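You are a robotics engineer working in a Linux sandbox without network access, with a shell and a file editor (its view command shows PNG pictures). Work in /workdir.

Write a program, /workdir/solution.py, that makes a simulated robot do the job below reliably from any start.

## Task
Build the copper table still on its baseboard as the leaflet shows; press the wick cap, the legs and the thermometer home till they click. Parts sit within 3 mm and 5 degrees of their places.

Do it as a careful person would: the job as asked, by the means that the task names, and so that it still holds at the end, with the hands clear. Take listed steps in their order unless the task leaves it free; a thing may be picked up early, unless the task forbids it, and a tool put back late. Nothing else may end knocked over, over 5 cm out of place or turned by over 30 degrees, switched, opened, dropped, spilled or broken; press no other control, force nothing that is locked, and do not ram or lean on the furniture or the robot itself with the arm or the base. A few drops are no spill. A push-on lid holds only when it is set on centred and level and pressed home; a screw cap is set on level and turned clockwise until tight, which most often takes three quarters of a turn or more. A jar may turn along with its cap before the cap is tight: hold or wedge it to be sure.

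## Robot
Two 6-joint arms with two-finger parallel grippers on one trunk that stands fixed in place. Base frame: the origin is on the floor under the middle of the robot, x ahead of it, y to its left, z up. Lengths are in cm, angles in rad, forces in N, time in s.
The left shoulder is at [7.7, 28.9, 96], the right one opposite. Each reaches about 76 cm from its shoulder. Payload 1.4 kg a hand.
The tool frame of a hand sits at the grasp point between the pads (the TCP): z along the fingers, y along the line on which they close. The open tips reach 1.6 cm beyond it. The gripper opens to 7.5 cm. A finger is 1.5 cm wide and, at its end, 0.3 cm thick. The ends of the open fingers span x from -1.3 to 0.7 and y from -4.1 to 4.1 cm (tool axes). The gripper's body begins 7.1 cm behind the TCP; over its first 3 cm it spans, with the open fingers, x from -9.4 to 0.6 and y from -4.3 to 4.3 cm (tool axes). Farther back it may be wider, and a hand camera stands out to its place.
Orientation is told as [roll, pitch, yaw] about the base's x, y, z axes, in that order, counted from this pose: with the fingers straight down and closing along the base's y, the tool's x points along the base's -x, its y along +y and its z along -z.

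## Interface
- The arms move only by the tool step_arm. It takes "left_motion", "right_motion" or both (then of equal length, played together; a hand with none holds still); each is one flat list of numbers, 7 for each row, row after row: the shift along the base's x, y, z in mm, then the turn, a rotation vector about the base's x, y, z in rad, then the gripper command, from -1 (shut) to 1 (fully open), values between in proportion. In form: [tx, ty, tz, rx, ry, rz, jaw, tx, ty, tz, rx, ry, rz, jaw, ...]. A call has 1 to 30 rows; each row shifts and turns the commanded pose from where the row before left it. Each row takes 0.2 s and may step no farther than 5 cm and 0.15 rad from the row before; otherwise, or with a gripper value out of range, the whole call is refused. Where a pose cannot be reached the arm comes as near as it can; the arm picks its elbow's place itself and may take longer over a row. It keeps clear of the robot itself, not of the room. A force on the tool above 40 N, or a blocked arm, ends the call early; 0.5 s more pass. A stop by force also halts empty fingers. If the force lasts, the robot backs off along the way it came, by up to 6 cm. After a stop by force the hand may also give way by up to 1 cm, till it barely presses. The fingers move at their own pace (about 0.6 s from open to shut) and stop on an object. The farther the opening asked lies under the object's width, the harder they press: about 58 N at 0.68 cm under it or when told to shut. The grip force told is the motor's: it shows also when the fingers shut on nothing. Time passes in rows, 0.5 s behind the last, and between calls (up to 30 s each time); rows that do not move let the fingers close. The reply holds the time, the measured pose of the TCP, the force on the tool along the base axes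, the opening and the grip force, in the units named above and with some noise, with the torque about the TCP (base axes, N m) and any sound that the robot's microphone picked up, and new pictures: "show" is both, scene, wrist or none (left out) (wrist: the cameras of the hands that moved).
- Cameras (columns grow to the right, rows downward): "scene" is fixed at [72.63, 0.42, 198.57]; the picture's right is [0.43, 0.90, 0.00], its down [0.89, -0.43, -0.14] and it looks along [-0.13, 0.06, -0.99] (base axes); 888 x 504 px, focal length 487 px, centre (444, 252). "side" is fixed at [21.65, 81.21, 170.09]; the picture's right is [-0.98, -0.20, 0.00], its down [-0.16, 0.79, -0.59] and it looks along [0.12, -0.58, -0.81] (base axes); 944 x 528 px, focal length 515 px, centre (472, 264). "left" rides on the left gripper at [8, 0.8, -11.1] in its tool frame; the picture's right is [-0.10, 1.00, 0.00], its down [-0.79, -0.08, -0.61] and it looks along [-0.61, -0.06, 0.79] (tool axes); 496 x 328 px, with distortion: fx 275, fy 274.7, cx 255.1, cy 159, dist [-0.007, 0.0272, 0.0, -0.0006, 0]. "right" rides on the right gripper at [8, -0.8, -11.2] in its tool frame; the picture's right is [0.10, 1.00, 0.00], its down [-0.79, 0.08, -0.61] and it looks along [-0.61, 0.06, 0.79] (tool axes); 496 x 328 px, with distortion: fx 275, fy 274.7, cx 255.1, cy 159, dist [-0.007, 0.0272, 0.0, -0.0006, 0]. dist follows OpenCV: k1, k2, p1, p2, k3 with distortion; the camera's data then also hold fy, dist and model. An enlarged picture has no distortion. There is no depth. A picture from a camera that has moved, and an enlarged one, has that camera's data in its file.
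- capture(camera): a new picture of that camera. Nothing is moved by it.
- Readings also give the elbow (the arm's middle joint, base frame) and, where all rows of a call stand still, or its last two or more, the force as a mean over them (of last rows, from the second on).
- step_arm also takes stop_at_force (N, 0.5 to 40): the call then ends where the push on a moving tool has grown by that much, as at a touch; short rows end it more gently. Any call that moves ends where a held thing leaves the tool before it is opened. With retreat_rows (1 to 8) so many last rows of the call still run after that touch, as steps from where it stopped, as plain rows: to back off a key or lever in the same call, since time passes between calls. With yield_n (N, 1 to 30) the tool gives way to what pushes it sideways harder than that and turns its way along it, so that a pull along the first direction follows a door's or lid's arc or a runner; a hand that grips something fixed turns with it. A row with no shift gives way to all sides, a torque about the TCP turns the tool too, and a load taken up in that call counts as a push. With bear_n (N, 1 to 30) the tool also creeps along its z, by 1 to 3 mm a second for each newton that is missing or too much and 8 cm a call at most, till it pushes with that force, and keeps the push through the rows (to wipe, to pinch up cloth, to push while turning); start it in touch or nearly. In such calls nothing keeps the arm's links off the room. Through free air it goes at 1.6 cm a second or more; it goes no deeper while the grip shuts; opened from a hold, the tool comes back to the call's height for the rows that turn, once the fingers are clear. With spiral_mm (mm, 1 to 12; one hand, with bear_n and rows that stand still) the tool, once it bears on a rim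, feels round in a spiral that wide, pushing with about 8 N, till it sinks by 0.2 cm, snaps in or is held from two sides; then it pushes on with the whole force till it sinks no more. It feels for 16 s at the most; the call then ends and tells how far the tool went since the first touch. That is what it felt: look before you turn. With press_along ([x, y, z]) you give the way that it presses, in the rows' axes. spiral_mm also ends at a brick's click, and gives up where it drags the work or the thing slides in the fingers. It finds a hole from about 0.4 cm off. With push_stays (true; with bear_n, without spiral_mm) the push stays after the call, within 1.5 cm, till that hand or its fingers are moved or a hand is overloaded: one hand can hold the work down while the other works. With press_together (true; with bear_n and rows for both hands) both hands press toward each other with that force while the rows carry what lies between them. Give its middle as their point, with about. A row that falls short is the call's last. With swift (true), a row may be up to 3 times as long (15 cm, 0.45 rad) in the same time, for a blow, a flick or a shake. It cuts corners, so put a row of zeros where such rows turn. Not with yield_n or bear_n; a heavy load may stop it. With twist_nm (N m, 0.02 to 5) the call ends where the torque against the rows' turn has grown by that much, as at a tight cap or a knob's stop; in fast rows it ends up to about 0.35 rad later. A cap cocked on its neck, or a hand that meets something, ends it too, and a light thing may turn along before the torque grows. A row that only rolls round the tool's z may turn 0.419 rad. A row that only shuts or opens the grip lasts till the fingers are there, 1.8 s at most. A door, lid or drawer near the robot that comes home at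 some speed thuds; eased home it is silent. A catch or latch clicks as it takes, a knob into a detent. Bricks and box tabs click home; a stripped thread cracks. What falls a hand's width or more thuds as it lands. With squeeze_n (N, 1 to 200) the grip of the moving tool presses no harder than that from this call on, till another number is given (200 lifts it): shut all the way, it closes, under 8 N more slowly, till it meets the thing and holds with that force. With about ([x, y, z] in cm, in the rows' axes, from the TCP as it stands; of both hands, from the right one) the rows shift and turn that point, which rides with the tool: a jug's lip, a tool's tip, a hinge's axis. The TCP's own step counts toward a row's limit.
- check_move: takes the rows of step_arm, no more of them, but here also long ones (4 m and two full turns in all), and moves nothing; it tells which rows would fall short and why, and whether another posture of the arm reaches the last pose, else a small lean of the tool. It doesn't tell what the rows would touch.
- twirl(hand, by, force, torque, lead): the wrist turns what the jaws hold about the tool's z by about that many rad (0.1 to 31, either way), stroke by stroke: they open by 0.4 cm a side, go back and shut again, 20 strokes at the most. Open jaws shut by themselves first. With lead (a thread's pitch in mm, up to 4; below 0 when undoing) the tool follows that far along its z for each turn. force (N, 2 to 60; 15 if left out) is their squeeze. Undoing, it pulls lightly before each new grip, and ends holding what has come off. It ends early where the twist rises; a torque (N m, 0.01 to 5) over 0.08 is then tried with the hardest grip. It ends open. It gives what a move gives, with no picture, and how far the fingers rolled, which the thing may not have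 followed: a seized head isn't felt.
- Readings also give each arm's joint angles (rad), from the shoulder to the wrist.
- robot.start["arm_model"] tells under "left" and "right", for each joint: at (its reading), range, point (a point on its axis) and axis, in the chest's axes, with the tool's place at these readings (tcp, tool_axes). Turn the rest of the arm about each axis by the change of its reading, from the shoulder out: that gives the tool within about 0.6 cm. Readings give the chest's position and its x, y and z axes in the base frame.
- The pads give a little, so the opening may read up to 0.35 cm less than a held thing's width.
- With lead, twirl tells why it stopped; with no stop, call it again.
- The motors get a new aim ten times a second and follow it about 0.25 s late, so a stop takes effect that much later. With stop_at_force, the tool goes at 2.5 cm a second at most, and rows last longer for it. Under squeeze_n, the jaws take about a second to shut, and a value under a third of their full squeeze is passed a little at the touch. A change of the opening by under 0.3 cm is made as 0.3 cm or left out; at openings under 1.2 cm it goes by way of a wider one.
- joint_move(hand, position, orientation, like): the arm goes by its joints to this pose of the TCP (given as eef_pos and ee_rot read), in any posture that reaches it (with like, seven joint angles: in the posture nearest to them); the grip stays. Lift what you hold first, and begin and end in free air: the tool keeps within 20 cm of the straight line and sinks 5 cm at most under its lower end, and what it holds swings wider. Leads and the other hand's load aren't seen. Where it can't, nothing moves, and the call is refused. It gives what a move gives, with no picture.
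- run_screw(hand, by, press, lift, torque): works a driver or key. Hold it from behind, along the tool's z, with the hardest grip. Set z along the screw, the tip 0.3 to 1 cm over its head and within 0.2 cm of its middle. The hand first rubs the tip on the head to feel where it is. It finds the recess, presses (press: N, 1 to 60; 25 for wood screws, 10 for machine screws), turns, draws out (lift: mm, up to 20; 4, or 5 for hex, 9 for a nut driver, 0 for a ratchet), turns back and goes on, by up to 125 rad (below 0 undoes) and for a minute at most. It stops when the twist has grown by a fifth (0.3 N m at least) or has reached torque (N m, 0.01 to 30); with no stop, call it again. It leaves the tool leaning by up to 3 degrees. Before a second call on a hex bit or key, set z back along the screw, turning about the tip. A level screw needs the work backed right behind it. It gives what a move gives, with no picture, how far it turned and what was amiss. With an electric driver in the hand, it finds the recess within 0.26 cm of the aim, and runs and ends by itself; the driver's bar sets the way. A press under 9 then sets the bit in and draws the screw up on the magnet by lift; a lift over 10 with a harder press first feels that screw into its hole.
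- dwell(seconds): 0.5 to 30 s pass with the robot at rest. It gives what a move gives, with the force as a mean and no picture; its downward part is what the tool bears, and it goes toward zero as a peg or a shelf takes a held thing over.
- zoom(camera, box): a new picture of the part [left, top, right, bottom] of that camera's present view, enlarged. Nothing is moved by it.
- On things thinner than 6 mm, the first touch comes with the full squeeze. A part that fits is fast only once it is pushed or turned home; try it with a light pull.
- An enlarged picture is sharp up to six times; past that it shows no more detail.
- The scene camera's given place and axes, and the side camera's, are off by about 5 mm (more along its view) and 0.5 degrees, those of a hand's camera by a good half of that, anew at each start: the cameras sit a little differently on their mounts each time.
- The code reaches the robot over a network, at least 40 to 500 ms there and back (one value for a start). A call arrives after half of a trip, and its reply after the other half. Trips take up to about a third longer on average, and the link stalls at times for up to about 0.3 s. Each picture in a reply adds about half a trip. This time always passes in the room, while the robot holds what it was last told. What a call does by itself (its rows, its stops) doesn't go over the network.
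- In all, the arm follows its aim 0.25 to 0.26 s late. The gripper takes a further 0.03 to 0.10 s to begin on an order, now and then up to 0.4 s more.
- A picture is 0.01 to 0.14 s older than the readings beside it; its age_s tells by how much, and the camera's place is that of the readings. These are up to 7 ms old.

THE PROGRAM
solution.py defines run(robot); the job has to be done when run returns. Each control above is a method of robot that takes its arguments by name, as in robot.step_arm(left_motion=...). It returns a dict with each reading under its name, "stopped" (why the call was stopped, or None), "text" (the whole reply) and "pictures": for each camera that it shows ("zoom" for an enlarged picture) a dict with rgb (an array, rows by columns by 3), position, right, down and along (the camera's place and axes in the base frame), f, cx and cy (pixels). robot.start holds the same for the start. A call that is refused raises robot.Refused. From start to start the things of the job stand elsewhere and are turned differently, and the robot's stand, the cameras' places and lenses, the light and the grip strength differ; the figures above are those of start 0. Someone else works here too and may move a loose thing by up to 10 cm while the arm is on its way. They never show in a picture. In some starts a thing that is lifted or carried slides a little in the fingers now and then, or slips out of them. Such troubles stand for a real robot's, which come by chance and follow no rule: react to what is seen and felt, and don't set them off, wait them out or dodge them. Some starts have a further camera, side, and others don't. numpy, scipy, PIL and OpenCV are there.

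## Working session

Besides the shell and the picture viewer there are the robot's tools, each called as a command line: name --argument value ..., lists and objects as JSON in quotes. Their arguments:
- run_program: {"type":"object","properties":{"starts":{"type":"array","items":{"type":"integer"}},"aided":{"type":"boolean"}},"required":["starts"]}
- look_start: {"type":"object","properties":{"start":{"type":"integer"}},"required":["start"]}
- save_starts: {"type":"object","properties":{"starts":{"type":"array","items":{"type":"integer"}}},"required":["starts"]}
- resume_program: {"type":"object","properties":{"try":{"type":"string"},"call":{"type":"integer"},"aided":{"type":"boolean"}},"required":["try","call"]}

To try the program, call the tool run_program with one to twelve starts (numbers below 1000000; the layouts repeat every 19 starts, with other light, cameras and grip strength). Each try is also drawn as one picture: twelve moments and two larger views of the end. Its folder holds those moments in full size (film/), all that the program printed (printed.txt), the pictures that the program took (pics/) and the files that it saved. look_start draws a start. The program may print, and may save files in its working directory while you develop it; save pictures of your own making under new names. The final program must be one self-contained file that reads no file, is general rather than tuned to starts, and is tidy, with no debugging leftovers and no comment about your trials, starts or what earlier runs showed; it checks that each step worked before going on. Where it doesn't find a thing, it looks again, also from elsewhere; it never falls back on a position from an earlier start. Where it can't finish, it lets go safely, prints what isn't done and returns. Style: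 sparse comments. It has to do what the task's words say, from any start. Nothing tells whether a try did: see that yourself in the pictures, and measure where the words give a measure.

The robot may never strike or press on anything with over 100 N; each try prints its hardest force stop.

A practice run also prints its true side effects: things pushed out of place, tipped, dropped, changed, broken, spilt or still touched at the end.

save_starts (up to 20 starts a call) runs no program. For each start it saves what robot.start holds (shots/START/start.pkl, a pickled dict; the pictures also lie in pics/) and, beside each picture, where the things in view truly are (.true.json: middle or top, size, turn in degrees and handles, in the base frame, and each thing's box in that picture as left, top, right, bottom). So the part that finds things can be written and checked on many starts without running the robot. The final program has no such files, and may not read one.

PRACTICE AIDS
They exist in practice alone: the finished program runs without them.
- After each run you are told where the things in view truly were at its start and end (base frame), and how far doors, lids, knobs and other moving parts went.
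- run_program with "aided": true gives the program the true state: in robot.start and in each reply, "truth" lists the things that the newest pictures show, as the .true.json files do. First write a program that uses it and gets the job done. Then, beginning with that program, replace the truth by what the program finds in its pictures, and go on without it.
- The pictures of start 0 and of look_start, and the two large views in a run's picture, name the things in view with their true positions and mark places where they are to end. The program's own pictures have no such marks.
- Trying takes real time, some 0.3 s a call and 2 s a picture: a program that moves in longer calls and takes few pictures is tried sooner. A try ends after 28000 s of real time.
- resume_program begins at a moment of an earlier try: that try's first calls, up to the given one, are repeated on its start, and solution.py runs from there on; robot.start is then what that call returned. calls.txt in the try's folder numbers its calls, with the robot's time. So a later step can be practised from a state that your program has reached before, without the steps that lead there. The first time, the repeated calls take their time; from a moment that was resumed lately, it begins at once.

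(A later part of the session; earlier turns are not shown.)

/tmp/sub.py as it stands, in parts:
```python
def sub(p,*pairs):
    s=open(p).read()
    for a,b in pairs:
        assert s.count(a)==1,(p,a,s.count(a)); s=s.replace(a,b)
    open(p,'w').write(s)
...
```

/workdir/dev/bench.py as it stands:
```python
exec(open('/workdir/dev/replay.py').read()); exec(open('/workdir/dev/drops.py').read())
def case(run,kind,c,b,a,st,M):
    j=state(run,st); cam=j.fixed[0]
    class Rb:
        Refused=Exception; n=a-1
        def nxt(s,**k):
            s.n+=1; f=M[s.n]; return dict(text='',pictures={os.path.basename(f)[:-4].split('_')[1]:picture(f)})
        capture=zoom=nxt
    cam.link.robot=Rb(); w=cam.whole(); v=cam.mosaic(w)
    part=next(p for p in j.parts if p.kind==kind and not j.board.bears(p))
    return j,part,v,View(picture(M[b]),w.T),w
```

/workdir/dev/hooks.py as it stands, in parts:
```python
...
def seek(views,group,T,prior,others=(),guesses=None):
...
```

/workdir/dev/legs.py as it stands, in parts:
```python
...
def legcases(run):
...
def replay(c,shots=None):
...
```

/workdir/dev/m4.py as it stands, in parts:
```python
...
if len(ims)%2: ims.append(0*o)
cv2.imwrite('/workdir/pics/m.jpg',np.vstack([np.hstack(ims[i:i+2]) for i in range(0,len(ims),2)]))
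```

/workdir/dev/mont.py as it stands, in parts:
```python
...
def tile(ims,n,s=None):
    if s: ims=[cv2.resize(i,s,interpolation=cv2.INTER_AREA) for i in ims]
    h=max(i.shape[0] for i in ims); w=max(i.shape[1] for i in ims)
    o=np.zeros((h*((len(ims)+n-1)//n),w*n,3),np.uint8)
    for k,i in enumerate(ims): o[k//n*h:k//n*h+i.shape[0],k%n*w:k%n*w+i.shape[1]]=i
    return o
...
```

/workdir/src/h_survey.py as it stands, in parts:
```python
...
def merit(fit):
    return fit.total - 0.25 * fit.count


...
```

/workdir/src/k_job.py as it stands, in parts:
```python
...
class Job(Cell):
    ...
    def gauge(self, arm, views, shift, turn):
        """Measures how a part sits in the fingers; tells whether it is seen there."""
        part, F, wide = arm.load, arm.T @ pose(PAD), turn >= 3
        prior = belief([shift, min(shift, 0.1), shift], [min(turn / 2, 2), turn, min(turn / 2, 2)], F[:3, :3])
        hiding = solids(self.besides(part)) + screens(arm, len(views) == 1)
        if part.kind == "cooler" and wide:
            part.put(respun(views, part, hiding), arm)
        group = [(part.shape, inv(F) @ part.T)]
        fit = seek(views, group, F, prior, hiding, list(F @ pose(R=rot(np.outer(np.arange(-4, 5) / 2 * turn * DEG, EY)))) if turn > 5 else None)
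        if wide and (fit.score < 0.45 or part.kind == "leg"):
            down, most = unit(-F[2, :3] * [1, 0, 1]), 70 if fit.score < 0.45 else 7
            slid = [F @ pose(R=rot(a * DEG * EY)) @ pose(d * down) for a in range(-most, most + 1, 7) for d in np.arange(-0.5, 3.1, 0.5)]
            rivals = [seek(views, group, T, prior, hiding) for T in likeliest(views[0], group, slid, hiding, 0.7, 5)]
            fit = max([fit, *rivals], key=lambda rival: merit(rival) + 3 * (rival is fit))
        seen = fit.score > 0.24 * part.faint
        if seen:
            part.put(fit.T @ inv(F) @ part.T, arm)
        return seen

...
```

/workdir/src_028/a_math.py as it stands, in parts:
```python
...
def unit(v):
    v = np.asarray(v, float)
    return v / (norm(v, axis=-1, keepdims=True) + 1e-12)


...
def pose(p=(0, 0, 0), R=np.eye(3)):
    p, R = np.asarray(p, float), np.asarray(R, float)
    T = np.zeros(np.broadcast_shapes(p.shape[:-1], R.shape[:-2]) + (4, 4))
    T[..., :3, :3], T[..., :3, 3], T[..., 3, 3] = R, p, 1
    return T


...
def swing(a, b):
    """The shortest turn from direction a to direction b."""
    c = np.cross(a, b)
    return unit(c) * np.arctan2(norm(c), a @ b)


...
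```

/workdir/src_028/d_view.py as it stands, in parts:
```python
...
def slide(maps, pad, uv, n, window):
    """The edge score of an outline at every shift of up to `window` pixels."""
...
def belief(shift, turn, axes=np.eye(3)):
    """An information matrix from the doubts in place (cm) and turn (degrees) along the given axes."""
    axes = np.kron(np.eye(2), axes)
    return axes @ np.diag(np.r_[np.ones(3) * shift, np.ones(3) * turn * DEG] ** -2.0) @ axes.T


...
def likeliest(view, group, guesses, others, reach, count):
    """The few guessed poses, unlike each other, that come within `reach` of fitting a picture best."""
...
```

```bash
cd /workdir && grep -n "outline(" src/*.py dev/*.py | cut -c1-170; grep -n "\.count\|\.total" src/*.py | cut -c1-200; sed -n 1,80p src/b_shapes.py
```

```text
src/d_view.py:54:    def outline(self, shape, T, others=(), spacing=5):
src/d_view.py:144:                    P, uv, n = view.outline(shape, Ts, placed[:i] + placed[i + 1:] + list(others))
src/d_view.py:169:        lines = [view.outline(*placed[i], placed[:i] + placed[i + 1:] + list(others), 3) for i in range(len(placed))]
dev/lib.py:9:        P,uv,n=view.outline(sh,T,[o for j,o in enumerate(items) if j!=i]+list(others),spacing=spacing)
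dev/shapefit.py:13:                P,uv,n=v.outline(sh,T,o.get('others',()))
src/d_view.py:159:        self.T, self.count, self.total = T, len(near), near.sum()
src/d_view.py:160:        self.score = self.total / max(self.count, 20)
src/d_view.py:205:        starts = [max(fits, key=lambda fit: fit.total - 0.3 * fit.strain).T]
src/h_survey.py:74:    return fit.total - 0.25 * fit.count
src/i_cell.py:49:        view.tied = fit.score > 0.25 and fit.count > 60
src/i_cell.py:155:            body.sure = fits[0].score > 0.12 or fits[0].count < 25
src/i_cell.py:196:            if fit.count > 25:
src/i_cell.py:232:                if fit.score > 0.35 and fit.count > 150:

# ---------------------------------------------------------------- solids: their outlines and what they hide

class Lathe:
    """A turned solid. Its (r, z) profile runs anticlockwise; `skip` lists corners that show no edge."""

    def __init__(self, profile, at=(0, 0), skip=(), lines=(), clear=False, notch=0.0):
        self.rz, self.at = np.array(profile, float), np.array([*at, 0.0])
        self.skip, self.lines, self.clear, self.notch = skip, lines, clear, notch
        self.d = np.roll(self.rz, -1, 0) - self.rz
        self.n = unit(self.d[:, ::-1] * [1, -1])

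    def edges(self, eye, step):
        eye = eye - self.at
        rho, side = np.hypot(*eye[:2]), heading(eye)
        P, D = [], []

        def circle(r, z, keep):
            k = max(10, int(6.3 * r / step))
            a = (np.arange(k) + 0.5) * 2 * np.pi / k
            a = a[keep(rho * np.cos(a - side) - r, eye[2] - z) & (np.abs(wrap(a)) >= self.notch)]
            P.append(np.c_[r * np.cos(a), r * np.sin(a), np.full(len(a), z)])
            D.append(np.c_[-np.sin(a), np.cos(a), 0 * a])

        for i, ((r, z), d, n) in enumerate(zip(self.rz, self.d, self.n)):
            m = self.n[i - 1]
            if r > 0 and i not in self.skip:
                join = np.logical_or if n @ m < 0.75 else np.logical_xor
                circle(r, z, lambda u, w: join(n[0] * u + n[1] * w > 0, m[0] * u + m[1] * w > 0) | self.clear)
            if n[0] > 1e-3 and r + d[0] / 2 > 0:
                c = (r - n[1] * (eye[2] - z) / n[0]) / (rho + 1e-9)
                k = int(norm(d) / step + 0.6)
                if abs(c) < 1 and k:
                    s = self.rz[i] + np.outer((np.arange(k) + 0.5) / k, d)
                    for a in (side + np.arccos(c), side - np.arccos(c)):
                        frame = np.array([[np.cos(a), np.sin(a), 0], EZ])
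                        P.append(s @ frame)
                        D.append(np.tile(unit(d) @ frame, (k, 1)))
        for r, z in self.lines:
            circle(r, z, lambda u, w: (u > 0) | self.clear)
        return np.concatenate(P) + self.at, np.concatenate(D)

    def hides(self, P, eye):
        if self.clear:
            return np.zeros(len(P), bool)
        V, far, P = unit(eye - P), norm(eye - P, axis=1)[:, None], P - self.at
        (r, z), (dr, dz) = self.rz.T, self.d.T
        dz = np.where(np.abs(dz) < 1e-3, 1e-3, dz)
        u, w = r + (P[:, 2:] - z) * dr / dz, V[:, 2:] * dr / dz
        a = (V[:, :2] ** 2).sum(1)[:, None] - w * w
        b = (V[:, :2] * P[:, :2]).sum(1)[:, None] - u * w
        disc = b * b - a * ((P[:, :2] ** 2).sum(1)[:, None] - u * u)
        hit = False
        for sign in (-1, 1):
            t = (sign * np.sqrt(np.abs(disc)) - b) / (a + 1e-12)
            s = (P[:, 2:] + t * V[:, 2:] - z) / dz
            hit = hit | (disc > 1e-9) & (t > 0.04) & (t < far) & (s >= 0) & (s <= 1) & (r + dr / 2 > 0)
        return hit.any(1)

    def surface(self, step):
        out = []
        for p, d, n in zip(self.rz, self.d, self.n):
            k = int(norm(d) / step) + 1
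            for r, z in p + np.outer((np.arange(k) + 0.5) / k, d):
                a = np.linspace(0, 2 * np.pi, int(6.3 * r / step) + 3, endpoint=False) + z
                if r > 0:
                    out.append(np.c_[r * np.cos(a), r * np.sin(a), 0 * a + z])
        return np.concatenate(out) + self.at

    def pieces(self):
        a = np.arange(16) * np.pi / 8
        rings = [np.c_[r * np.cos(a), r * np.sin(a), 0 * a + z] + self.at for r, z in self.rz]
        return [np.r_[p, q] for p, q in zip(rings, rings[1:])]


class Tube:
    def __init__(self, path, radius):
        self.p, self.r = np.array(path, float)[:-1], radius
        self.d = np.diff(path, axis=0)
```

```bash
cd /workdir && cat > /tmp/e1.py <<'EOF'
exec(open('dev/sub.py').read())
sub('src/k_job.py',
('''        part, F, wide = arm.load, arm.T @ pose(PAD), turn >= 3
''','''        part, F, wide = arm.load, arm.T @ pose(PAD), turn >= 3
        if part.kind == "leg" and len(views) == 1:
            # A leg is too light to swing, and to the hand's own camera a swing looks like a slide.
            shift, turn = 0.4, 1.2
'''),
('''            down, most = unit(-F[2, :3] * [1, 0, 1]), 70 if fit.score < 0.45 else 7
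            slid = [F @ pose(R=rot(a * DEG * EY)) @ pose(d * down) for a in range(-most, most + 1, 7) for d in np.arange(-0.5, 3.1, 0.5)]
            rivals = [seek(views, group, T, prior, hiding) for T in likeliest(views[0], group, slid, hiding, 0.7, 5)]
            fit = max([fit, *rivals], key=lambda rival: merit(rival) + 3 * (rival is fit))
''','''            down, most = unit(-F[2, :3] * [1, 0, 1]), 0 if part.kind == "leg" and fit.score > 0.25 + 0.1 * len(views) else 70
            slid = [F @ pose(R=rot(a * DEG * EY)) @ pose(d * down) for a in range(-most, most + 1, 7) for d in np.arange(-1, 3.1, 0.5)]
            rivals = [seek(views, group, T, prior, hiding) for view in views for T in likeliest(view, group, slid, hiding, 0.7, 4)]
            fit = max([fit, *(rival for rival in rivals if rival.score > fit.score + 0.04)], key=lambda rival: merit(rival) + 3 * (rival is fit))
'''))
EOF
python3 /tmp/e1.py; (python3 dev/legs.py 024 027 028_start6[4-7] > /tmp/a3.txt 2>&1 &  python3 dev/legs.py 025 028_start6[89] 028_start7 > /tmp/b3.txt 2>&1; wait); cat /tmp/a3.txt /tmp/b3.txt | cut -c1-200
```

```text
024_start38 170 L56 z6.5 (-0° s-0.2 o0.3) (-0° s-0.2 o0.3) |(+0° s-0.2 o0.3) |(+0° s-0.2 o0.3) SEATED [ 0.1 8s
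024_start38 220 L56 z8.0 (-0° s-0.1 o0.1) (-0° s-0.1 o0.1) |!a call was refused:  |!a call was refused:  SEATED [-1.2 4s
024_start38 277 L32 z5.0 (+0° s-0.1 o0.4) (+0° s-0.1 o0.4) |(+0° s-0.1 o0.4) |(+1° s-0.1 o0.4) SEATED [-0.5 11s
024_start39 261 L48 z5.0 (+0° s+0.2 o0.4) (+0° s+0.2 o0.4) |(+1° s+0.2 o0.4) |(+1° s+0.2 o0.4) SEATED [-0.1 9s
024_start41 276 L40 z6.5 (+0° s-0.0 o0.4) (+1° s-0.0 o0.4) |(+0° s+0.0 o0.4) |(+0° s-0.0 o0.4) SEATED [-0.2 9s
024_start41 334 L48 z6.5 (-0° s-0.2 o0.1) (+0° s-0.1 o0.4) (+0° s-0.1 o0.4) |(-0° s-0.1 o0.4) |(-0° s-0.1 o0.4) SEATED [-0.  8s
024_start44 297 L48 z6.5 (-0° s-0.5 o0.3) (+0° s-0.5 o0.3) (+0° s-0.5 o0.2) |(+2° s-0.5 o0.3) |(+2° s-0.5 o0.3) SEATED [-0.4 10s
024_start50 150 L40 z5.0 (+0° s-0.1 o0.2) (+0° s-0.1 o0.2) |(+0° s-0.1 o0.2) |(+0° s-0.1 o0.2) SEATED [ 0.2 9s
024_start50 199 L48 z5.0 (+0° s-0.1 o0.3) (+0° s-0.1 o0.4) |(-1° s-0.1 o0.4) |(-1° s-0.1 o0.4) SEATED [ 0.2 11s
024_start50 246 L24 z5.0 (+0° s-0.1 o0.2) (+0° s-0.1 o0.2) |(-0° s-0.1 o0.2) |(-0° s-0.1 o0.2) SEATED [-0.1 11s
024_start51 147 L40 z5.0 (+0° s-0.0 o0.2) (+0° s-0.0 o0.2) |(+1° s-0.1 o0.2) |(+1° s-0.0 o0.2) SEATED [ 0.  11s
024_start51 192 L32 z6.5 (+1° s+0.6 o0.4) (+1° s+0.6 o0.4) |(+0° s+0.6 o0.4) |(+0° s+0.6 o0.4) SEATED [ 0.1 9s
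024_start51 241 L24 z5.0 (+0° s-0.5 o0.1) (-0° s+0.6 o0.1) (+1° s+0.5 o0.4) |(+1° s+0.6 o0.4) |(+1° s+0.6 o0.4) SEATED [-0.4 10s
027_start56 204 L40 z5.0 (+0° s+0.6 o0.2) MISHAP the r 1s
027_start56 238 L40 z6.5 (+0° s-0.0 o0.1) MISHAP there 1s
027_start56 370 L32 z5.0 (+0° s-0.1 o0.1) MISHAP there 1s
027_start57 285 L56 z5.0 (+0° s+0.5 o0.1) (-0° s+0.5 o0.1) |(+1° s+0.5 o0.1) |(+1° s+0.5 o0.1) SEATED [ 0.1 8s
027_start57 348 L56 z8.0 (-0° s-0.1 o0.2) (-0° s-0.1 o0.4) (-0° s-0.1 o0.5) |(+0° s-0.1 o0.5) |(+0° s-0.1 o0.6) SEATED [-0.1 7s
027_start57 412 L32 z5.0 (+0° s-0.2 o0.2) MISHAP the r 1s
027_start58 385 L48 z5.0 (-0° s-0.0 o0.2) (-0° s-0.0 o0.2) |(-0° s-0.0 o0.2) |(-0° s-0.0 o0.2) SEATED [-0.  11s
027_start59 170 L32 z5.0 (+0° s+0.1 o0.1) (+0° s+0.1 o0.1) |(+1° s+0.1 o0.1) |(+1° s+0.1 o0.1) SEATED [ 0.  8s
027_start59 215 L32 z6.5 (-0° s+0.5 o0.1) MISHAP the r 1s
027_start59 249 L32 z5.0 (+0° s+0.6 o0.2) MISHAP there 1s
027_start59 856 L0 z6.5 (+0° s+0.0 o0.0)? MISHAP there 2s
027_start60 313 L40 z6.5 (+0° s+0.1 o0.2) (+0° s+0.1 o0.2) |(+0° s+0.1 o0.2) |(+1° s+0.1 o0.2) SEATED [ 0.1 10s
027_start60 369 L48 z6.5 (-0° s-0.1 o0.1) (+0° s-0.1 o0.2) |(+0° s-0.1 o0.2) |(+0° s-0.1 o0.2) SEATED [ 0.2 9s
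027_start61 143 L40 z5.0 (+0° s+0.0 o0.4) MISHAP the r 1s
027_start62 193 L32 z6.5 (+0° s+0.0 o0.3) (+1° s+0.0 o0.3) |(+0° s+0.0 o0.3) |(+0° s+0.0 o0.3) SEATED [ 0.2 9s
027_start62 239 L8 z5.0 (+0° s-0.2 o0.0) MISHAP the r 1s
027_start62 271 L8 z5.0 (+0° s+0.0 o0.1) (+1° s+0.0 o0.1) |(+0° s-0.0 o0.1) |(+1° s+0.0 o0.1) SEATED [ 0.1 14s
027_start63 256 L48 z6.5 (+0° s+0.3 o0.1) MISHAP the r 1s
027_start63 292 L48 z5.0 (-0° s+0.1 o0.1) MISHAP there 1s
028_start64 146 L16 z6.5 (+0° s+0.1 o0.1) (+0° s+0.0 o0.1) (+0° s+0.1 o0.1) |(+0° s+0.1 o0.1) |(+0° s+0.1 o0.1) SEATED [ 0.3 9s
028_start64 222 L16 z6.5 (+0° s-0.1 o0.1) (+0° s-0.1 o0.2) (+1° s-0.1 o0.2) (+1° s-0.1 o0.2) |(+1° s-0.1 o0.1) |(+1° s-0.1 o0.2) MISHAP the l 9s
028_start64 443 L16 z5.0 (-0° s+0.1 o0.1) (+0° s+0.1 o0.1) (+0° s+0.1 o0.2) (+0° s+0.1 o0.2) |(-0° s+0.1 o0.2) |(+0° s+0.1 o0.2) MISHAP the l 11s
028_start65 152 L40 z5.0 (+0° s-0.0 o0.2) (-0° s-0.0 o0.4) |(+1° s+0.0 o0.5) |(+0° s+0.0 o0.6) SEATED [ 0.5 8s
028_start65 200 L24 z6.5 (-0° s-0.0 o0.1) MISHAP the l 1s
028_start65 360 L32 z5.0 (+0° s-0.0 o0.4) (+0° s-0.0 o0.4) |(+0° s-0.0 o0.4) |(+0° s-0.0 o0.4) SEATED [ 0.1 9s
028_start66 164 L40 z6.5 (-0° s+0.1 o0.2) (-0° s+0.1 o0.3) |(+0° s+0.1 o0.3) |(+0° s+0.1 o0.3) SEATED [-0.  9s
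028_start66 213 L24 z6.5 (+0° s+1.2 o0.7) MISHAP the l 1s
028_start66 332 L32 z5.0 (-0° s+0.0 o0.1) (-0° s+0.0 o0.1) |(-0° s+0.0 o0.1) |(+0° s+0.0 o0.1) SEATED [ 0.  12s
028_start67 160 L40 z5.0 (+0° s-0.2 o0.2) (+0° s-0.2 o0.2) (+0° s-0.2 o0.2) |(+1° s-0.3 o0.2) |(+1° s-0.3 o0.2) SEATED [ 0.3 11s
028_start67 218 L24 z6.5 (-0° s+0.1 o0.2) (-0° s+0.1 o0.3) |(-0° s+0.1 o0.3) |(-0° s+0.1 o0.3) SEATED [ 0.4 11s
028_start67 276 L48 z5.0 (-0° s-0.6 o0.4) (-0° s-0.6 o0.4) (-0° s-0.6 o0.4) |(+1° s-0.6 o0.4) |(+1° s-0.6 o0.4) SEATED [ 0.1 12s
025_start42 131 L40 z5.0 (-0° s-0.1 o0.2) (-0° s-0.1 o0.2) (-0° s-0.1 o0.3) |(+1° s-0.0 o0.6) |(+1° s-0.0 o0.6) SEATED [ 0.2 9s
025_start42 190 L40 z5.0 (-0° s+0.0 o0.0) (-0° s+0.1 o0.0) (-0° s+0.1 o0.0) |(+1° s+0.1 o0.0) |(+1° s+0.1 o0.0) SEATED [-0.  10s
025_start42 247 L24 z5.0 (-0° s+0.1 o0.1) (-1° s+0.1 o0.1) (-1° s+0.1 o0.1) |(+1° s+0.0 o0.7) |(+1° s-0.0 o0.7) SEATED [-0.3 10s
025_start45 247 L16 z6.5 (-0° s+0.3 o0.5) (-0° s+0.4 o0.5) |(+0° s+0.4 o0.6) |(+1° s+0.4 o0.6) SEATED [ 0.1 9s
025_start45 296 L16 z6.5 (-1° s+0.2 o0.5) (-1° s+0.6 o1.2) |(-1° s+0.5 o1.3) |(+0° s+0.6 o1.3) SEATED [ 0.1 8s
025_start45 341 L16 z5.0 (-0° s+0.3 o0.7) (-0° s+0.3 o0.7) |(+0° s+0.3 o0.8) |(+0° s+0.3 o0.8) SEATED [-0.2 8s
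025_start46 145 L40 z5.0 (+0° s-0.0 o0.1) (+0° s-0.0 o0.1) |(+0° s-0.0 o0.1) |(+0° s-0.0 o0.1) SEATED [ 0.1 9s
025_start46 188 L24 z6.5 (+0° s+0.1 o0.1) (+0° s+0.1 o0.1) |(+0° s+0.1 o0.1) |(+0° s+0.1 o0.1) SEATED [-0.  9s
025_start46 237 L32 z5.0 (-0° s+0.0 o0.2) (-0° s+0.0 o0.2) |(-0° s+0.0 o0.2) |(+0° s+0.0 o0.2) SEATED [-0.1 11s
025_start48 153 L40 z5.0 (+0° s-0.0 o0.3) (+0° s-0.0 o0.3) (+0° s-0.0 o0.3) |(+0° s-0.0 o0.3) |(-0° s+0.2 o0.3) MISHAP the l 11s
025_start48 373 L24 z6.5 (+0° s-0.1 o0.1) (+0° s-0.0 o0.1) |(-1° s-0.1 o0.1) |(-1° s-0.1 o0.1) SEATED [ 0.5 10s
025_start48 431 L48 z5.0 (-0° s-0.1 o0.4) (-0° s-0.1 o0.4) |(+0° s-0.1 o0.4) |(+0° s-0.1 o0.4) SEATED [ 0.1 9s
025_start49 128 L48 z5.0 (-0° s-0.0 o0.1) (-0° s-0.0 o0.1) |(+0° s-0.0 o0.1) |(+0° s-0.0 o0.1) SEATED [ 0.  7s
025_start49 181 L40 z6.5 (-0° s-0.1 o0.2) (-0° s-0.1 o0.2) |(-1° s-0.1 o0.2) |(-1° s-0.1 o0.2) SEATED [ 0.2 9s
025_start49 224 L24 z5.0 (-0° s-0.1 o0.3) (-0° s-0.1 o0.3) |(-0° s-0.1 o0.3) |(-0° s-0.1 o0.3) SEATED [ 0.1 9s
025_start52 138 L24 z6.5 (-0° s+0.5 o0.7) (-0° s+0.5 o0.7) (-0° s+0.5 o0.8) |(+1° s+0.3 o0.2) |(+0° s+0.3 o0.1) SEATED [ 0.2 10s
025_start52 198 L8 z6.5 (-0° s-0.1 o0.2) (+0° s-0.0 o0.3) |(-1° s-0.0 o0.3) |(-1° s-0.0 o0.3) SEATED [ 0.6 10s
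025_start52 245 L16 z5.0 (-0° s+0.2 o0.2) (-0° s+0.2 o0.3) |(-0° s+0.2 o0.3) |(+0° s+0.2 o0.3) SEATED [ 0.1 10s
025_start54 158 L48 z6.5 (+0° s+0.0 o0.2) (+0° s+0.0 o0.2) |(+1° s-0.0 o0.2) |(+1° s-0.0 o0.2) SEATED [-0.1 9s
025_start54 215 L32 z6.5 (-0° s-0.0 o0.2) (+0° s-0.1 o0.1) |(-0° s-0.1 o0.0) |(-0° s-0.1 o0.0) SEATED [ 0.4 11s
025_start54 259 L48 z6.5 (-0° s-0.0 o0.0) (+0° s+0.0 o0.5) (+0° s+0.0 o0.5) |(+0° s+0.0 o0.5) |(+1° s-0.0 o0.5) SEATED [ 0.1 9s
025_start55 145 L56 z5.0 (-0° s+0.1 o0.2) (-0° s+0.1 o0.2) |(-0° s+0.1 o0.2) |(-0° s+0.1 o0.2) SEATED [ 0.2 12s
025_start55 200 L40 z6.5 (+0° s-0.0 o0.4) (+0° s-0.0 o0.3) |(+1° s-0.0 o0.3) |(+1° s-0.0 o0.3) SEATED [-0.2 9s
025_start55 246 L56 z5.0 (-0° s+0.0 o0.1) (-0° s+0.0 o0.1) |(-0° s+0.0 o0.1) |(-1° s+0.0 o0.1) SEATED [ 0.  11s
028_start68 163 L48 z5.0 (-0° s-0.1 o0.1) (-0° s-0.1 o0.1) |(-0° s-0.1 o0.1) |(-0° s-0.1 o0.1) SEATED [ 0.1 9s
028_start68 226 L40 z6.5 (-0° s+0.0 o0.2) (+0° s+0.1 o0.3) |(+0° s+0.1 o0.3) |(+0° s+0.0 o0.3) SEATED [ 0.2 9s
028_start68 281 L24 z5.0 (+0° s+0.1 o0.2) (+0° s+0.1 o0.2) (+0° s+0.1 o0.2) |(+0° s+0.1 o0.2) |(+1° s+0.1 o0.2) SEATED [-0.1 11s
028_start69 148 L40 z5.0 (+0° s+0.1 o0.1) (+0° s+0.1 o0.1) |(-0° s+0.1 o0.2) |(-0° s+0.1 o0.2) SEATED [ 0.2 9s
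028_start69 199 L48 z5.0 (+0° s+0.2 o0.4) (+0° s+0.2 o0.4) |(+1° s+0.2 o0.4) |(+1° s+0.2 o0.4) SEATED [-0.  10s
028_start69 247 L24 z5.0 (+0° s-0.1 o0.0) (+0° s-0.1 o0.0) |(-0° s-0.1 o0.1) |(-0° s-0.1 o0.1) SEATED [ 0.1 11s
028_start70 137 L40 z5.0 (-0° s-0.1 o0.3) (+0° s-0.1 o0.2) |(+1° s-0.1 o0.2) |(+1° s-0.1 o0.2) SEATED [ 0.1 10s
028_start70 194 L32 z6.5 (-0° s-0.0 o0.2) (+1° s-0.1 o0.1) (+1° s-0.1 o0.1) |(+0° s-0.1 o0.2) |(+0° s-0.1 o0.2) SEATED [ 0.2 11s
028_start70 243 L24 z5.0 (-1° s+0.8 o0.4) (-1° s+0.9 o0.5) |(-4° s+0.8 o0.3) |(-4° s+0.8 o0.3) SEATED [-0.3 9s
```

```bash
cd /workdir && cat > /tmp/t8.py <<'EOF'
import sys; sys.argv=['x']
exec(open('/workdir/dev/legs.py').read())
ims=[]
for run,st in [('025_start45',296),('025_start42',247),('025_start42',190),('028_start70',243),('028_start66',213)]:
    c=next(c for c in legcases(run) if c['st']==st); s=[]; print(run,st,replay(c,s)); n=len(c['g'])
    s=[s[0],s[n-1]]+s[n:]; s=(s+[0*s[0]]*6)[:6]; ims+=[s[i] for i in (0,1,2,3,5)]
cv2.imwrite('/workdir/pics/m.jpg',tile(ims,5)[...,::-1])
EOF
python3 /tmp/t8.py
```

```text
025_start45 296 ['(-1° s+0.2 o0.5)', '(-1° s+0.6 o1.2)', '|(-1° s+0.5 o1.3)', '|(+0° s+0.6 o1.3)']
025_start42 247 ['(-0° s+0.1 o0.1)', '(-1° s+0.1 o0.1)', '(-1° s+0.1 o0.1)', '|(+1° s+0.0 o0.7)', '|(+1° s-0.0 o0.7)']
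025_start42 190 ['(-0° s+0.0 o0.0)', '(-0° s+0.1 o0.0)', '(-0° s+0.1 o0.0)', '|(+1° s+0.1 o0.0)', '|(+1° s+0.1 o0.0)']
028_start70 243 ['(-1° s+0.8 o0.4)', '(-1° s+0.9 o0.5)', '|(-4° s+0.8 o0.3)', '|(-4° s+0.8 o0.3)']
028_start66 213 ['(+0° s+1.2 o0.7)']
```

View /workdir/pics/m.jpg

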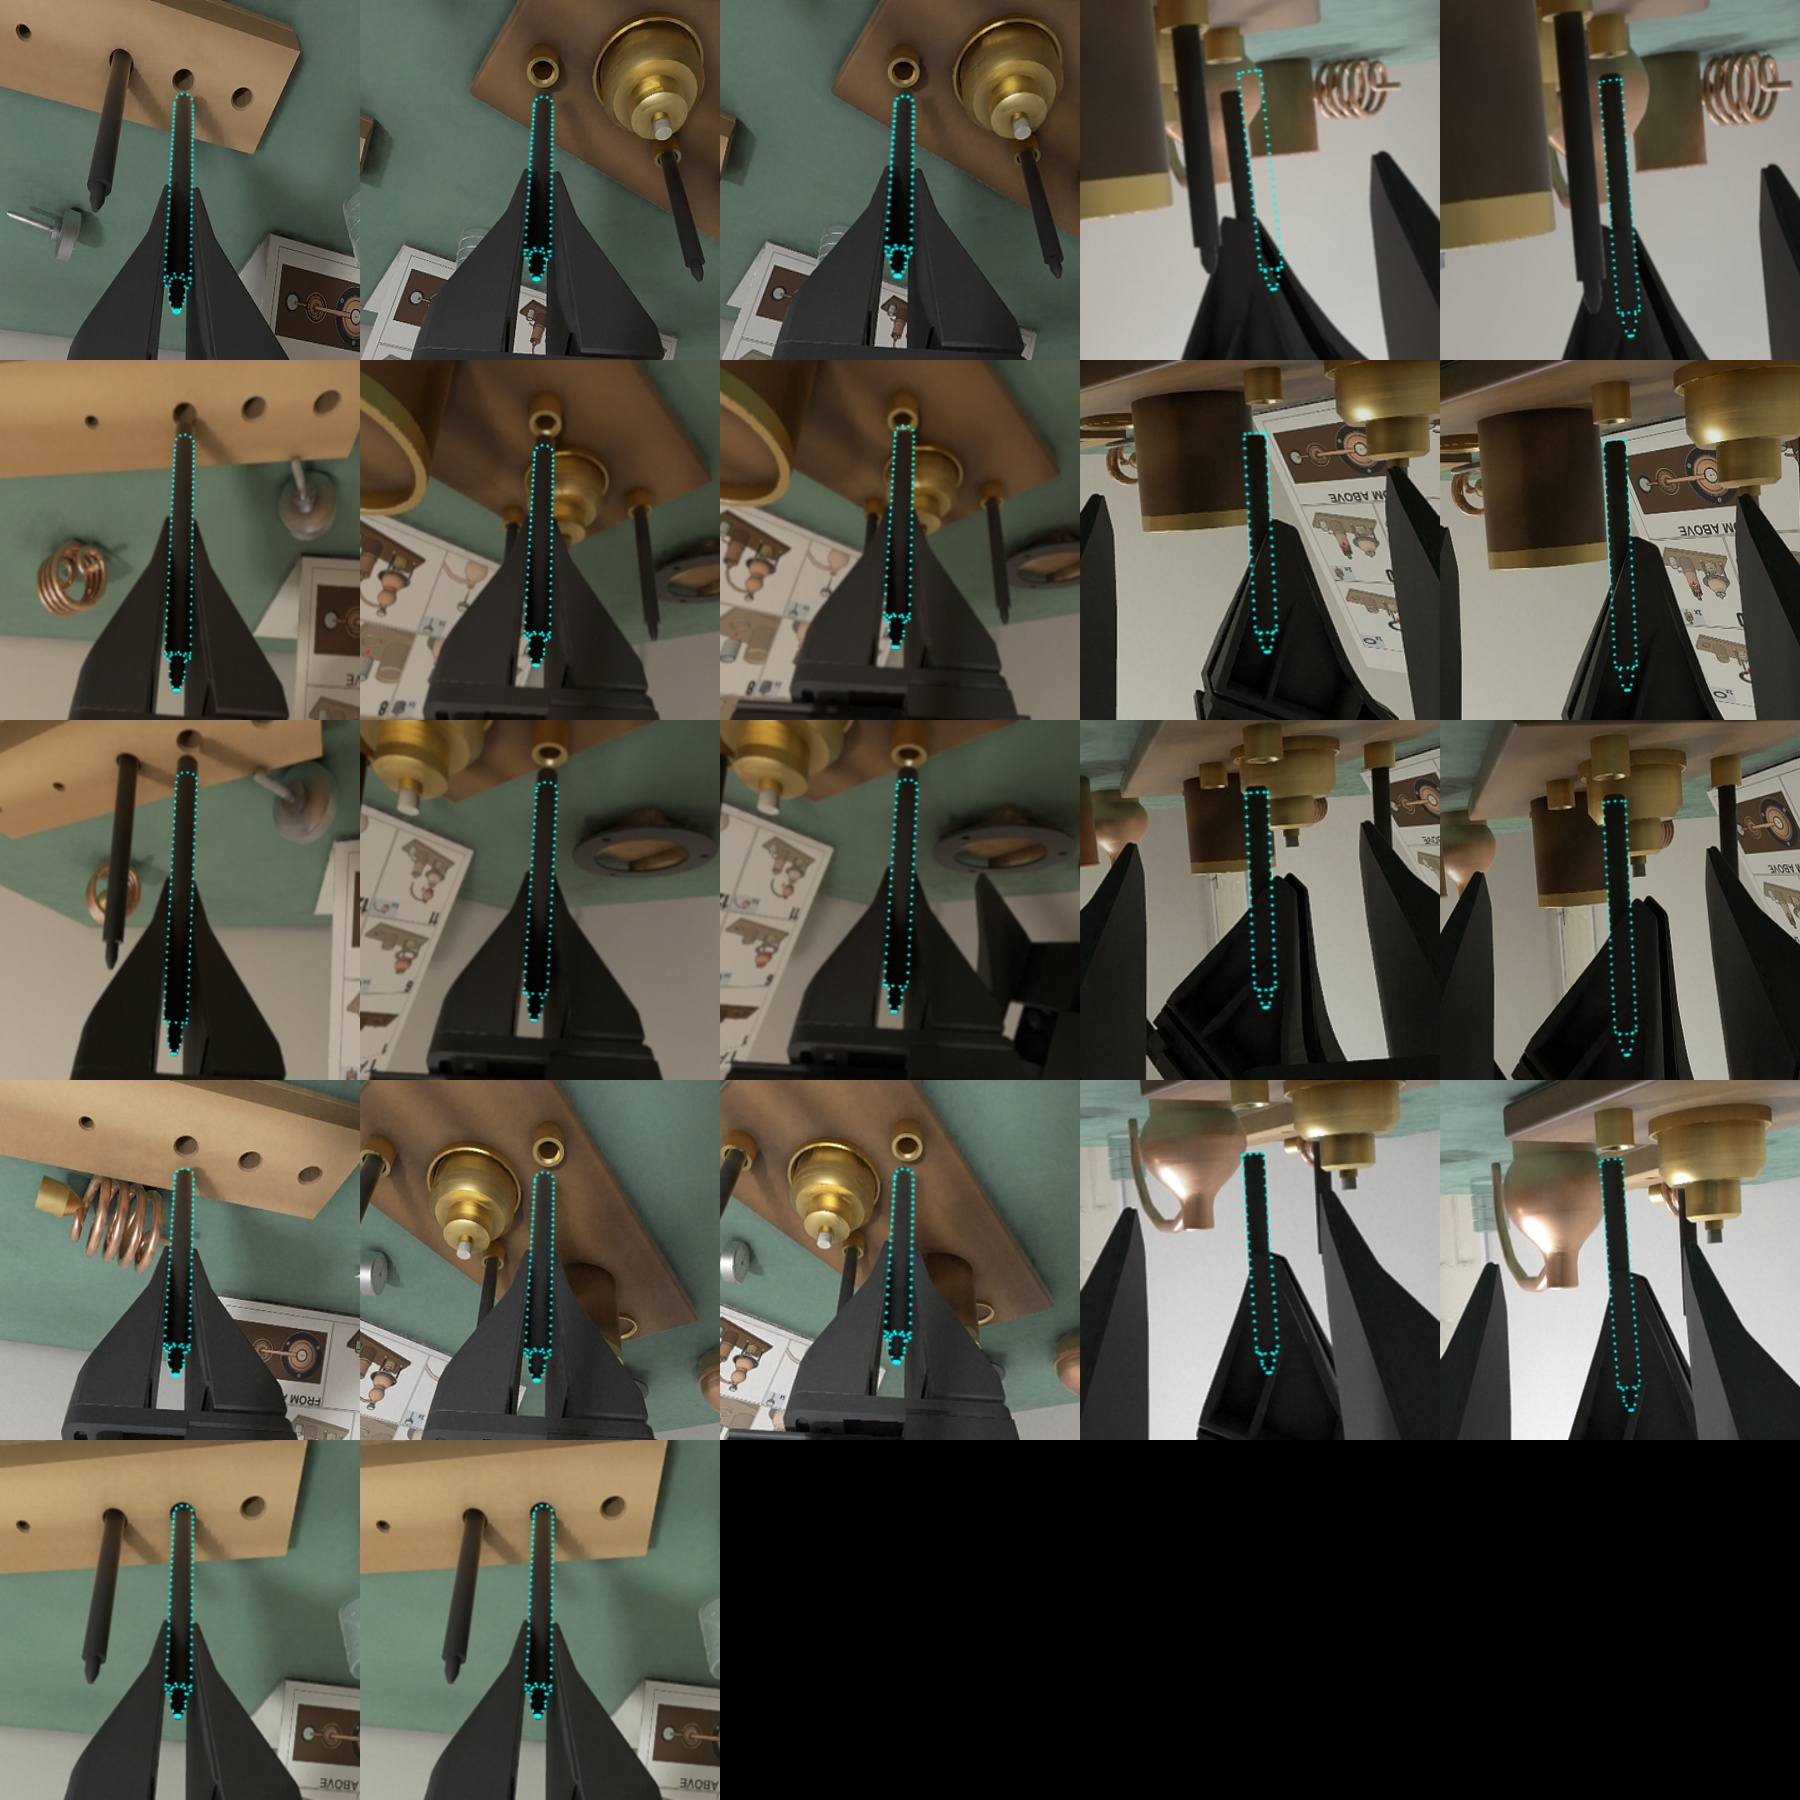

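```bash
cd /workdir && cat > /tmp/e1.py <<'EOF'
exec(open('dev/sub.py').read())
sub('src/k_job.py',
('''        if part.kind == "leg" and len(views) == 1:
            # A leg is too light to swing, and to the hand's own camera a swing looks like a slide.
            shift, turn = 0.4, 1.2
        prior = belief([shift, min(shift, 0.1), shift], [min(turn / 2, 2), turn, min(turn / 2, 2)], F[:3, :3])
''','''        prior = belief([shift, min(shift, 0.1), shift], [min(turn / 2, 2), turn, min(turn / 2, 2)], F[:3, :3])
        if part.kind == "leg" and len(views) == 1:
            # One picture tells neither the depth nor the swing of so thin a thing.
            turn, prior = 0, prior + belief([9, 9, 0.08], 1.2, rot(swing(EZ, part.centre - views[0].eye)))
'''))
EOF
python3 /tmp/e1.py; (python3 dev/legs.py 024 027 028_start6[4-7] > /tmp/a3.txt 2>&1 &  python3 dev/legs.py 025 028_start6[89] 028_start7 > /tmp/b3.txt 2>&1; wait); cat /tmp/a3.txt /tmp/b3.txt | cut -c1-200 | grep -E "o0\.[4-9]|o1|s.0\.[4-9]|s.[1-9]|[2-9]°|[0-9][0-9]°|\?"
```

```text
024_start38 277 L32 z5.0 (-0° s-0.1 o0.1) (-0° s-0.1 o0.1) |(-3° s-0.1 o0.1) |(-2° s-0.1 o0.1) SEATED [-0.5 8s
024_start44 297 L48 z6.5 (-1° s-0.3 o0.2) (-1° s-0.6 o0.3) (-1° s-0.6 o0.3) |(-0° s-0.6 o0.3) |(+0° s-0.6 o0.3) SEATED [-0.4 9s
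024_start51 192 L32 z6.5 (+1° s+0.6 o0.3) (+1° s+0.6 o0.3) |(+0° s+0.6 o0.4) |(+0° s+0.6 o0.4) SEATED [ 0.1 8s
024_start51 241 L24 z5.0 (-0° s+0.5 o0.3) (-1° s+0.5 o0.3) (-1° s+0.5 o0.3) |(+0° s+0.6 o0.2) |(+0° s+0.6 o0.2) SEATED [-0.4 9s
027_start56 204 L40 z5.0 (-0° s+0.5 o0.1) MISHAP the r 1s
027_start57 285 L56 z5.0 (+0° s+0.5 o0.1) (+0° s+0.5 o0.1) |(+1° s+0.5 o0.1) |(+1° s+0.5 o0.1) SEATED [ 0.1 9s
027_start59 215 L32 z6.5 (-1° s+0.4 o0.2) MISHAP the r 1s
027_start59 249 L32 z5.0 (-0° s+0.6 o0.2) MISHAP there 1s
027_start59 856 L0 z6.5 (+0° s+0.0 o0.0)? MISHAP there 2s
028_start66 213 L24 z6.5 (+0° s+1.0 o0.4) MISHAP the l 1s
028_start67 218 L24 z6.5 (-0° s+0.1 o0.1) (-0° s+0.1 o0.1) |(+0° s-0.2 o1.1) |(-0° s-0.2 o1.1) SEATED [ 0.4 9s
028_start67 276 L48 z5.0 (-0° s-0.7 o0.1) (-0° s-0.7 o0.1) (-0° s-0.7 o0.1) |(+2° s-0.7 o0.5) |(+2° s-0.7 o0.5) SEATED [ 0.1 11s
025_start45 247 L16 z6.5 (-1° s+0.2 o0.3) (-1° s+0.3 o0.3) |(-1° s+0.3 o0.3) |(-1° s+0.3 o0.4) SEATED [ 0.1 7s
025_start45 296 L16 z6.5 (-1° s+0.1 o0.4) (-1° s+0.3 o0.7) |(+1° s+0.4 o0.8) |(+1° s+0.4 o0.8) SEATED [ 0.1 9s
025_start45 341 L16 z5.0 (-0° s+0.3 o0.6) (-0° s+0.3 o0.6) |(-0° s+0.3 o0.7) |(-0° s+0.3 o0.7) SEATED [-0.2 8s
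028_start70 243 L24 z5.0 (-0° s+0.8 o0.2) (-0° s+0.8 o0.2) |(-5° s+0.6 o0.2) |(-5° s+0.6 o0.2) SEATED [-0.3 9s
```

```bash
cd /workdir && sed -i "s/for run,st in .*/for run,st in [('028_start67',218),('028_start70',243),('024_start38',277),('025_start45',341)]:/" /tmp/t8.py && python3 /tmp/t8.py
```

```text
028_start67 218 ['(-0° s+0.1 o0.1)', '(-0° s+0.1 o0.1)', '|(+0° s-0.2 o1.1)', '|(-0° s-0.2 o1.1)']
028_start70 243 ['(-0° s+0.8 o0.2)', '(-0° s+0.8 o0.2)', '|(-5° s+0.6 o0.2)', '|(-5° s+0.6 o0.2)']
024_start38 277 ['(-0° s-0.1 o0.1)', '(-0° s-0.1 o0.1)', '|(-3° s-0.1 o0.1)', '|(-2° s-0.1 o0.1)']
025_start45 341 ['(-0° s+0.3 o0.6)', '(-0° s+0.3 o0.6)', '|(-0° s+0.3 o0.7)', '|(-0° s+0.3 o0.7)']
```

View /workdir/pics/m.jpg

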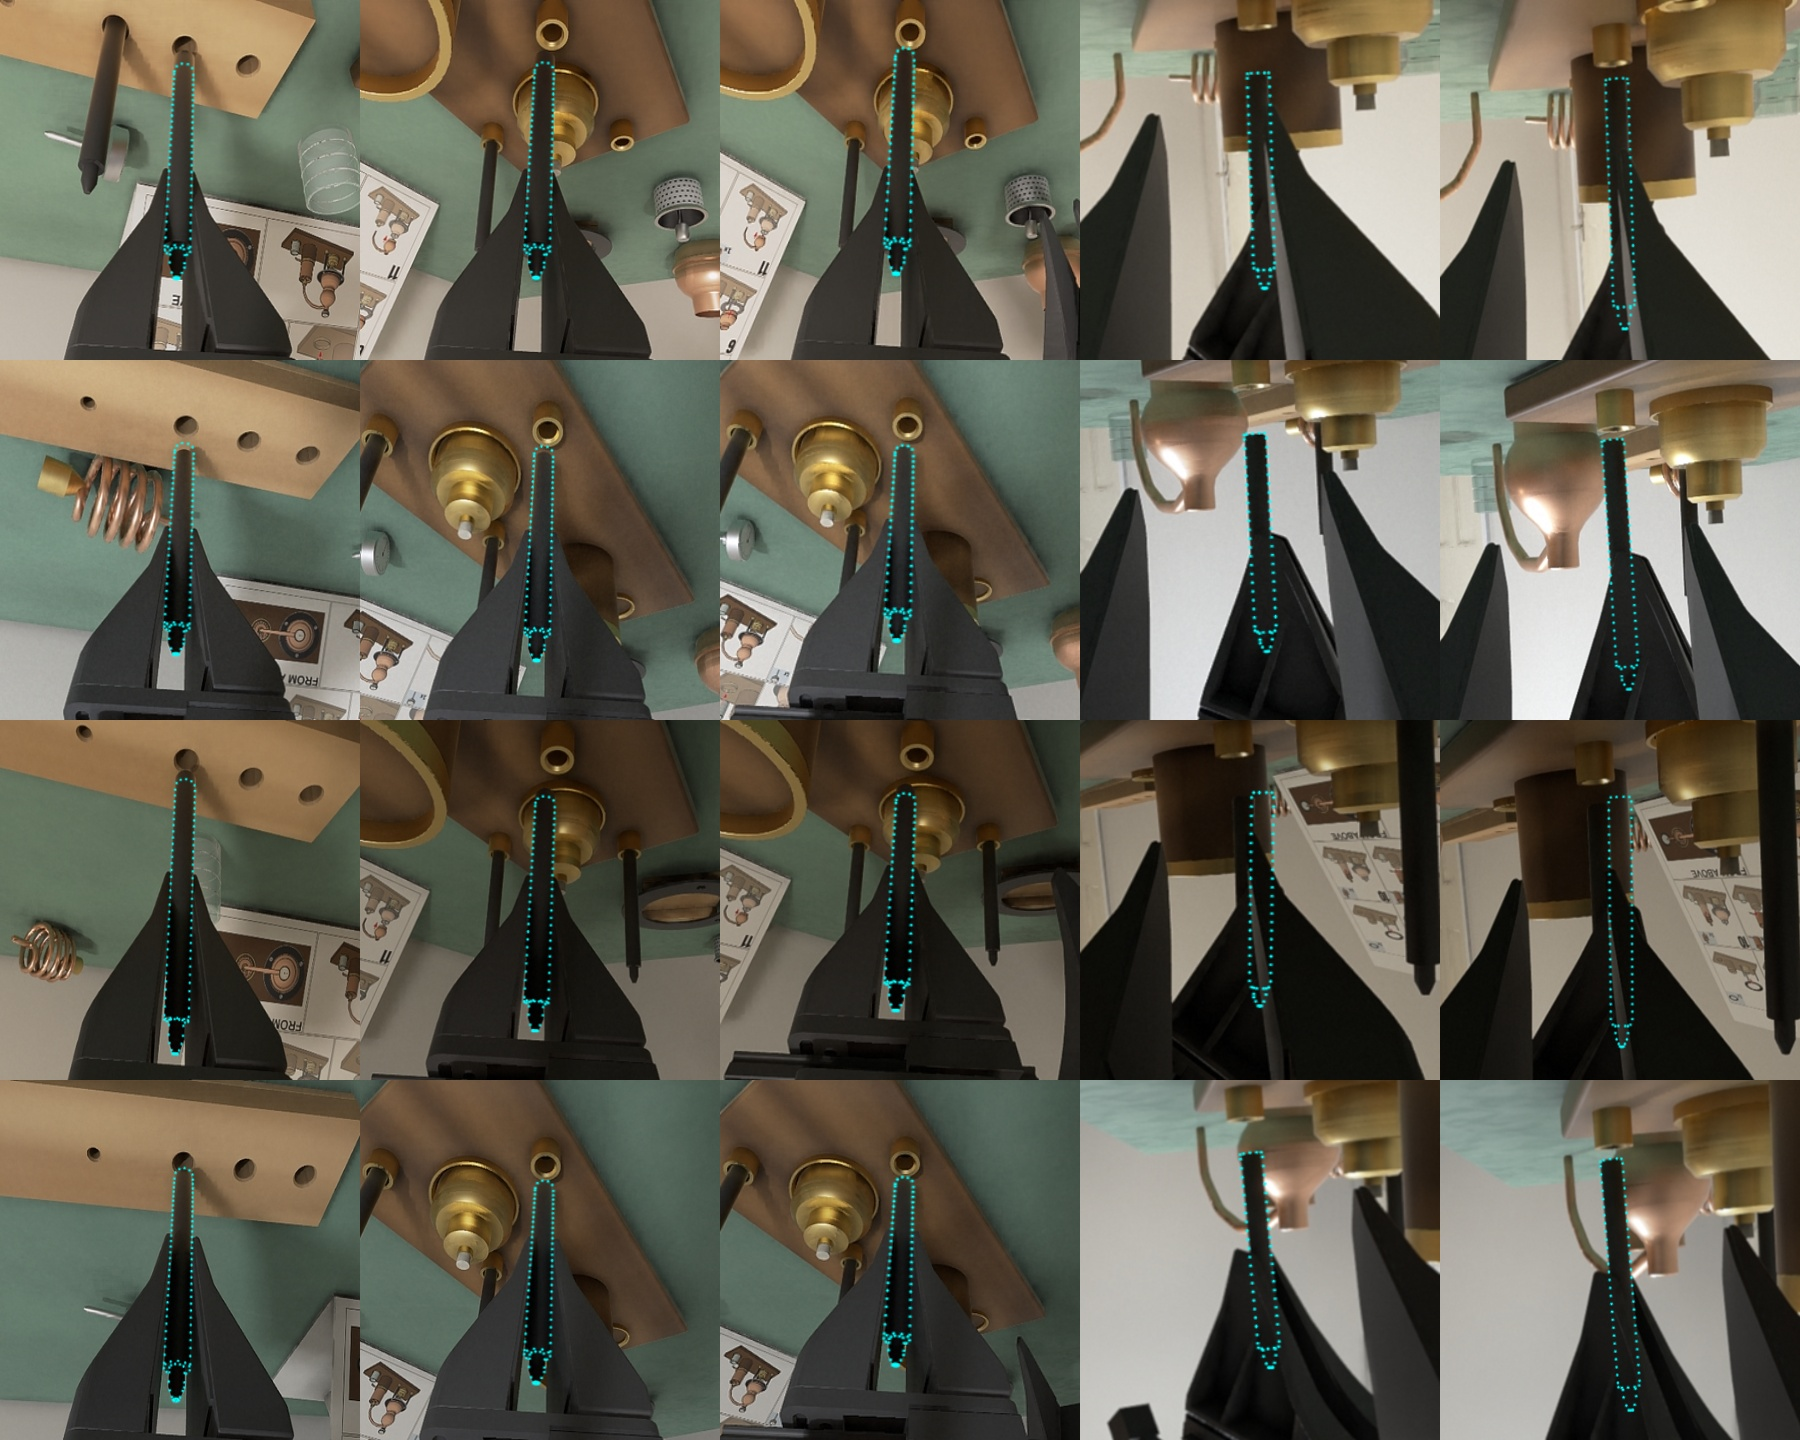

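```bash
cd /workdir && sed -n 148,181p src/b_shapes.py; grep -n "edges_near" src/*.py dev/*.py | cut -c1-140; cat src_028/k_job.py | grep -n "clicks"; for d in runs/02[4-8]*/log.txt; do awk -v d=$d '/STEP/{k=$4;h=0} /heard: .*(snap|click)/{h++} /SEATED/{ if ((k=="leg"||k=="cap"||k=="thermometer")&&h!=1) print d,$0,k,h; else if (k!="leg"&&k!="cap"&&k!="thermometer"&&h>0) print d,$0,k,h}' $d; done
```

```text
    pairs = [(i, i + b) for i in range(8) for b in (1, 2, 4) if not i & b]
    return Hull(list(itertools.product(*zip(lo, hi))), pairs if edged else ())


def hoop(inner, outer, low, high, at=(0, 0), **more):
    return Lathe([(inner, low), (outer, low), (outer, high), (inner, high)], at, **more)


def thinned(P, step):
    return P[np.unique((P / step).round() @ [1e8, 1e4, 1], return_index=True)[1]]


class Shape:
    def __init__(self, *solids, grain=0.3):
        self.solids = solids
        self.cloud = thinned(np.concatenate([s.surface(grain) for s in solids]), grain)
        self.points = thinned(self.cloud, 2.5 * grain)
        self.centre = (self.cloud.min(0) + self.cloud.max(0)) / 2
        self.radius = norm(self.cloud - self.centre, axis=1).max() + 0.3

    def hides(self, T, P, eye):
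        P, eye = apply(inv(T), P), apply(inv(T), eye)
        near = norm(np.cross(self.centre - P, unit(eye - P)), axis=1) < self.radius
        out = np.zeros(len(P), bool)
        if near.any():
            out[near] = np.any([s.hides(P[near], eye) for s in self.solids], 0)
        return out

    def edges(self, T, eye, step):
        P, D = map(np.concatenate, zip(*(s.edges(apply(inv(T), eye), step) for s in self.solids)))
        P, D = apply(T, P), D @ T[:3, :3].T
        seen = ~self.hides(T, P, eye)
        return P[seen], D[seen]

src/d_view.py:65:    def edges_near(self, uv, n, reach, most=4):
src/d_view.py:146:                        o, w = view.edges_near(uv, n, reach + 1)
dev/finger_fit.py:26:            uv,n=proj(x,k,w,v); o,c=v.edges_near(uv,n,reach); c=c*np.exp(-.5*(o/reach*1.5)**2); j=c.argmax(1); i=np.ara
dev/shapefit.py:15:                off,w=v.edges_near(uv,n,reach[it]+1); w=w*np.exp(-.5*(off/(reach[it]*.5))**2); w/=.15+w.sum(1,keepdims=Tr
270:        """Bears on the part, in ever firmer strokes if it is one that clicks; tells whether it is home."""
271:        part, click, heard = arm.load, KIT[arm.load.kind].click, self.link.clicks
277:                if self.link.clicks > heard or not arm.stroke(T, force):
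281:        if click and self.link.clicks > heard:
runs/027_start59/log.txt [772 1471s] SEATED [ 5.9  8.5 -4.8  0.3 -1.5  1.2] leg 0
runs/028_start64/log.txt [546 972s] SEATED [-13.  -10.1 -30.5  -2.2   4.   -0.1] leg 0
```

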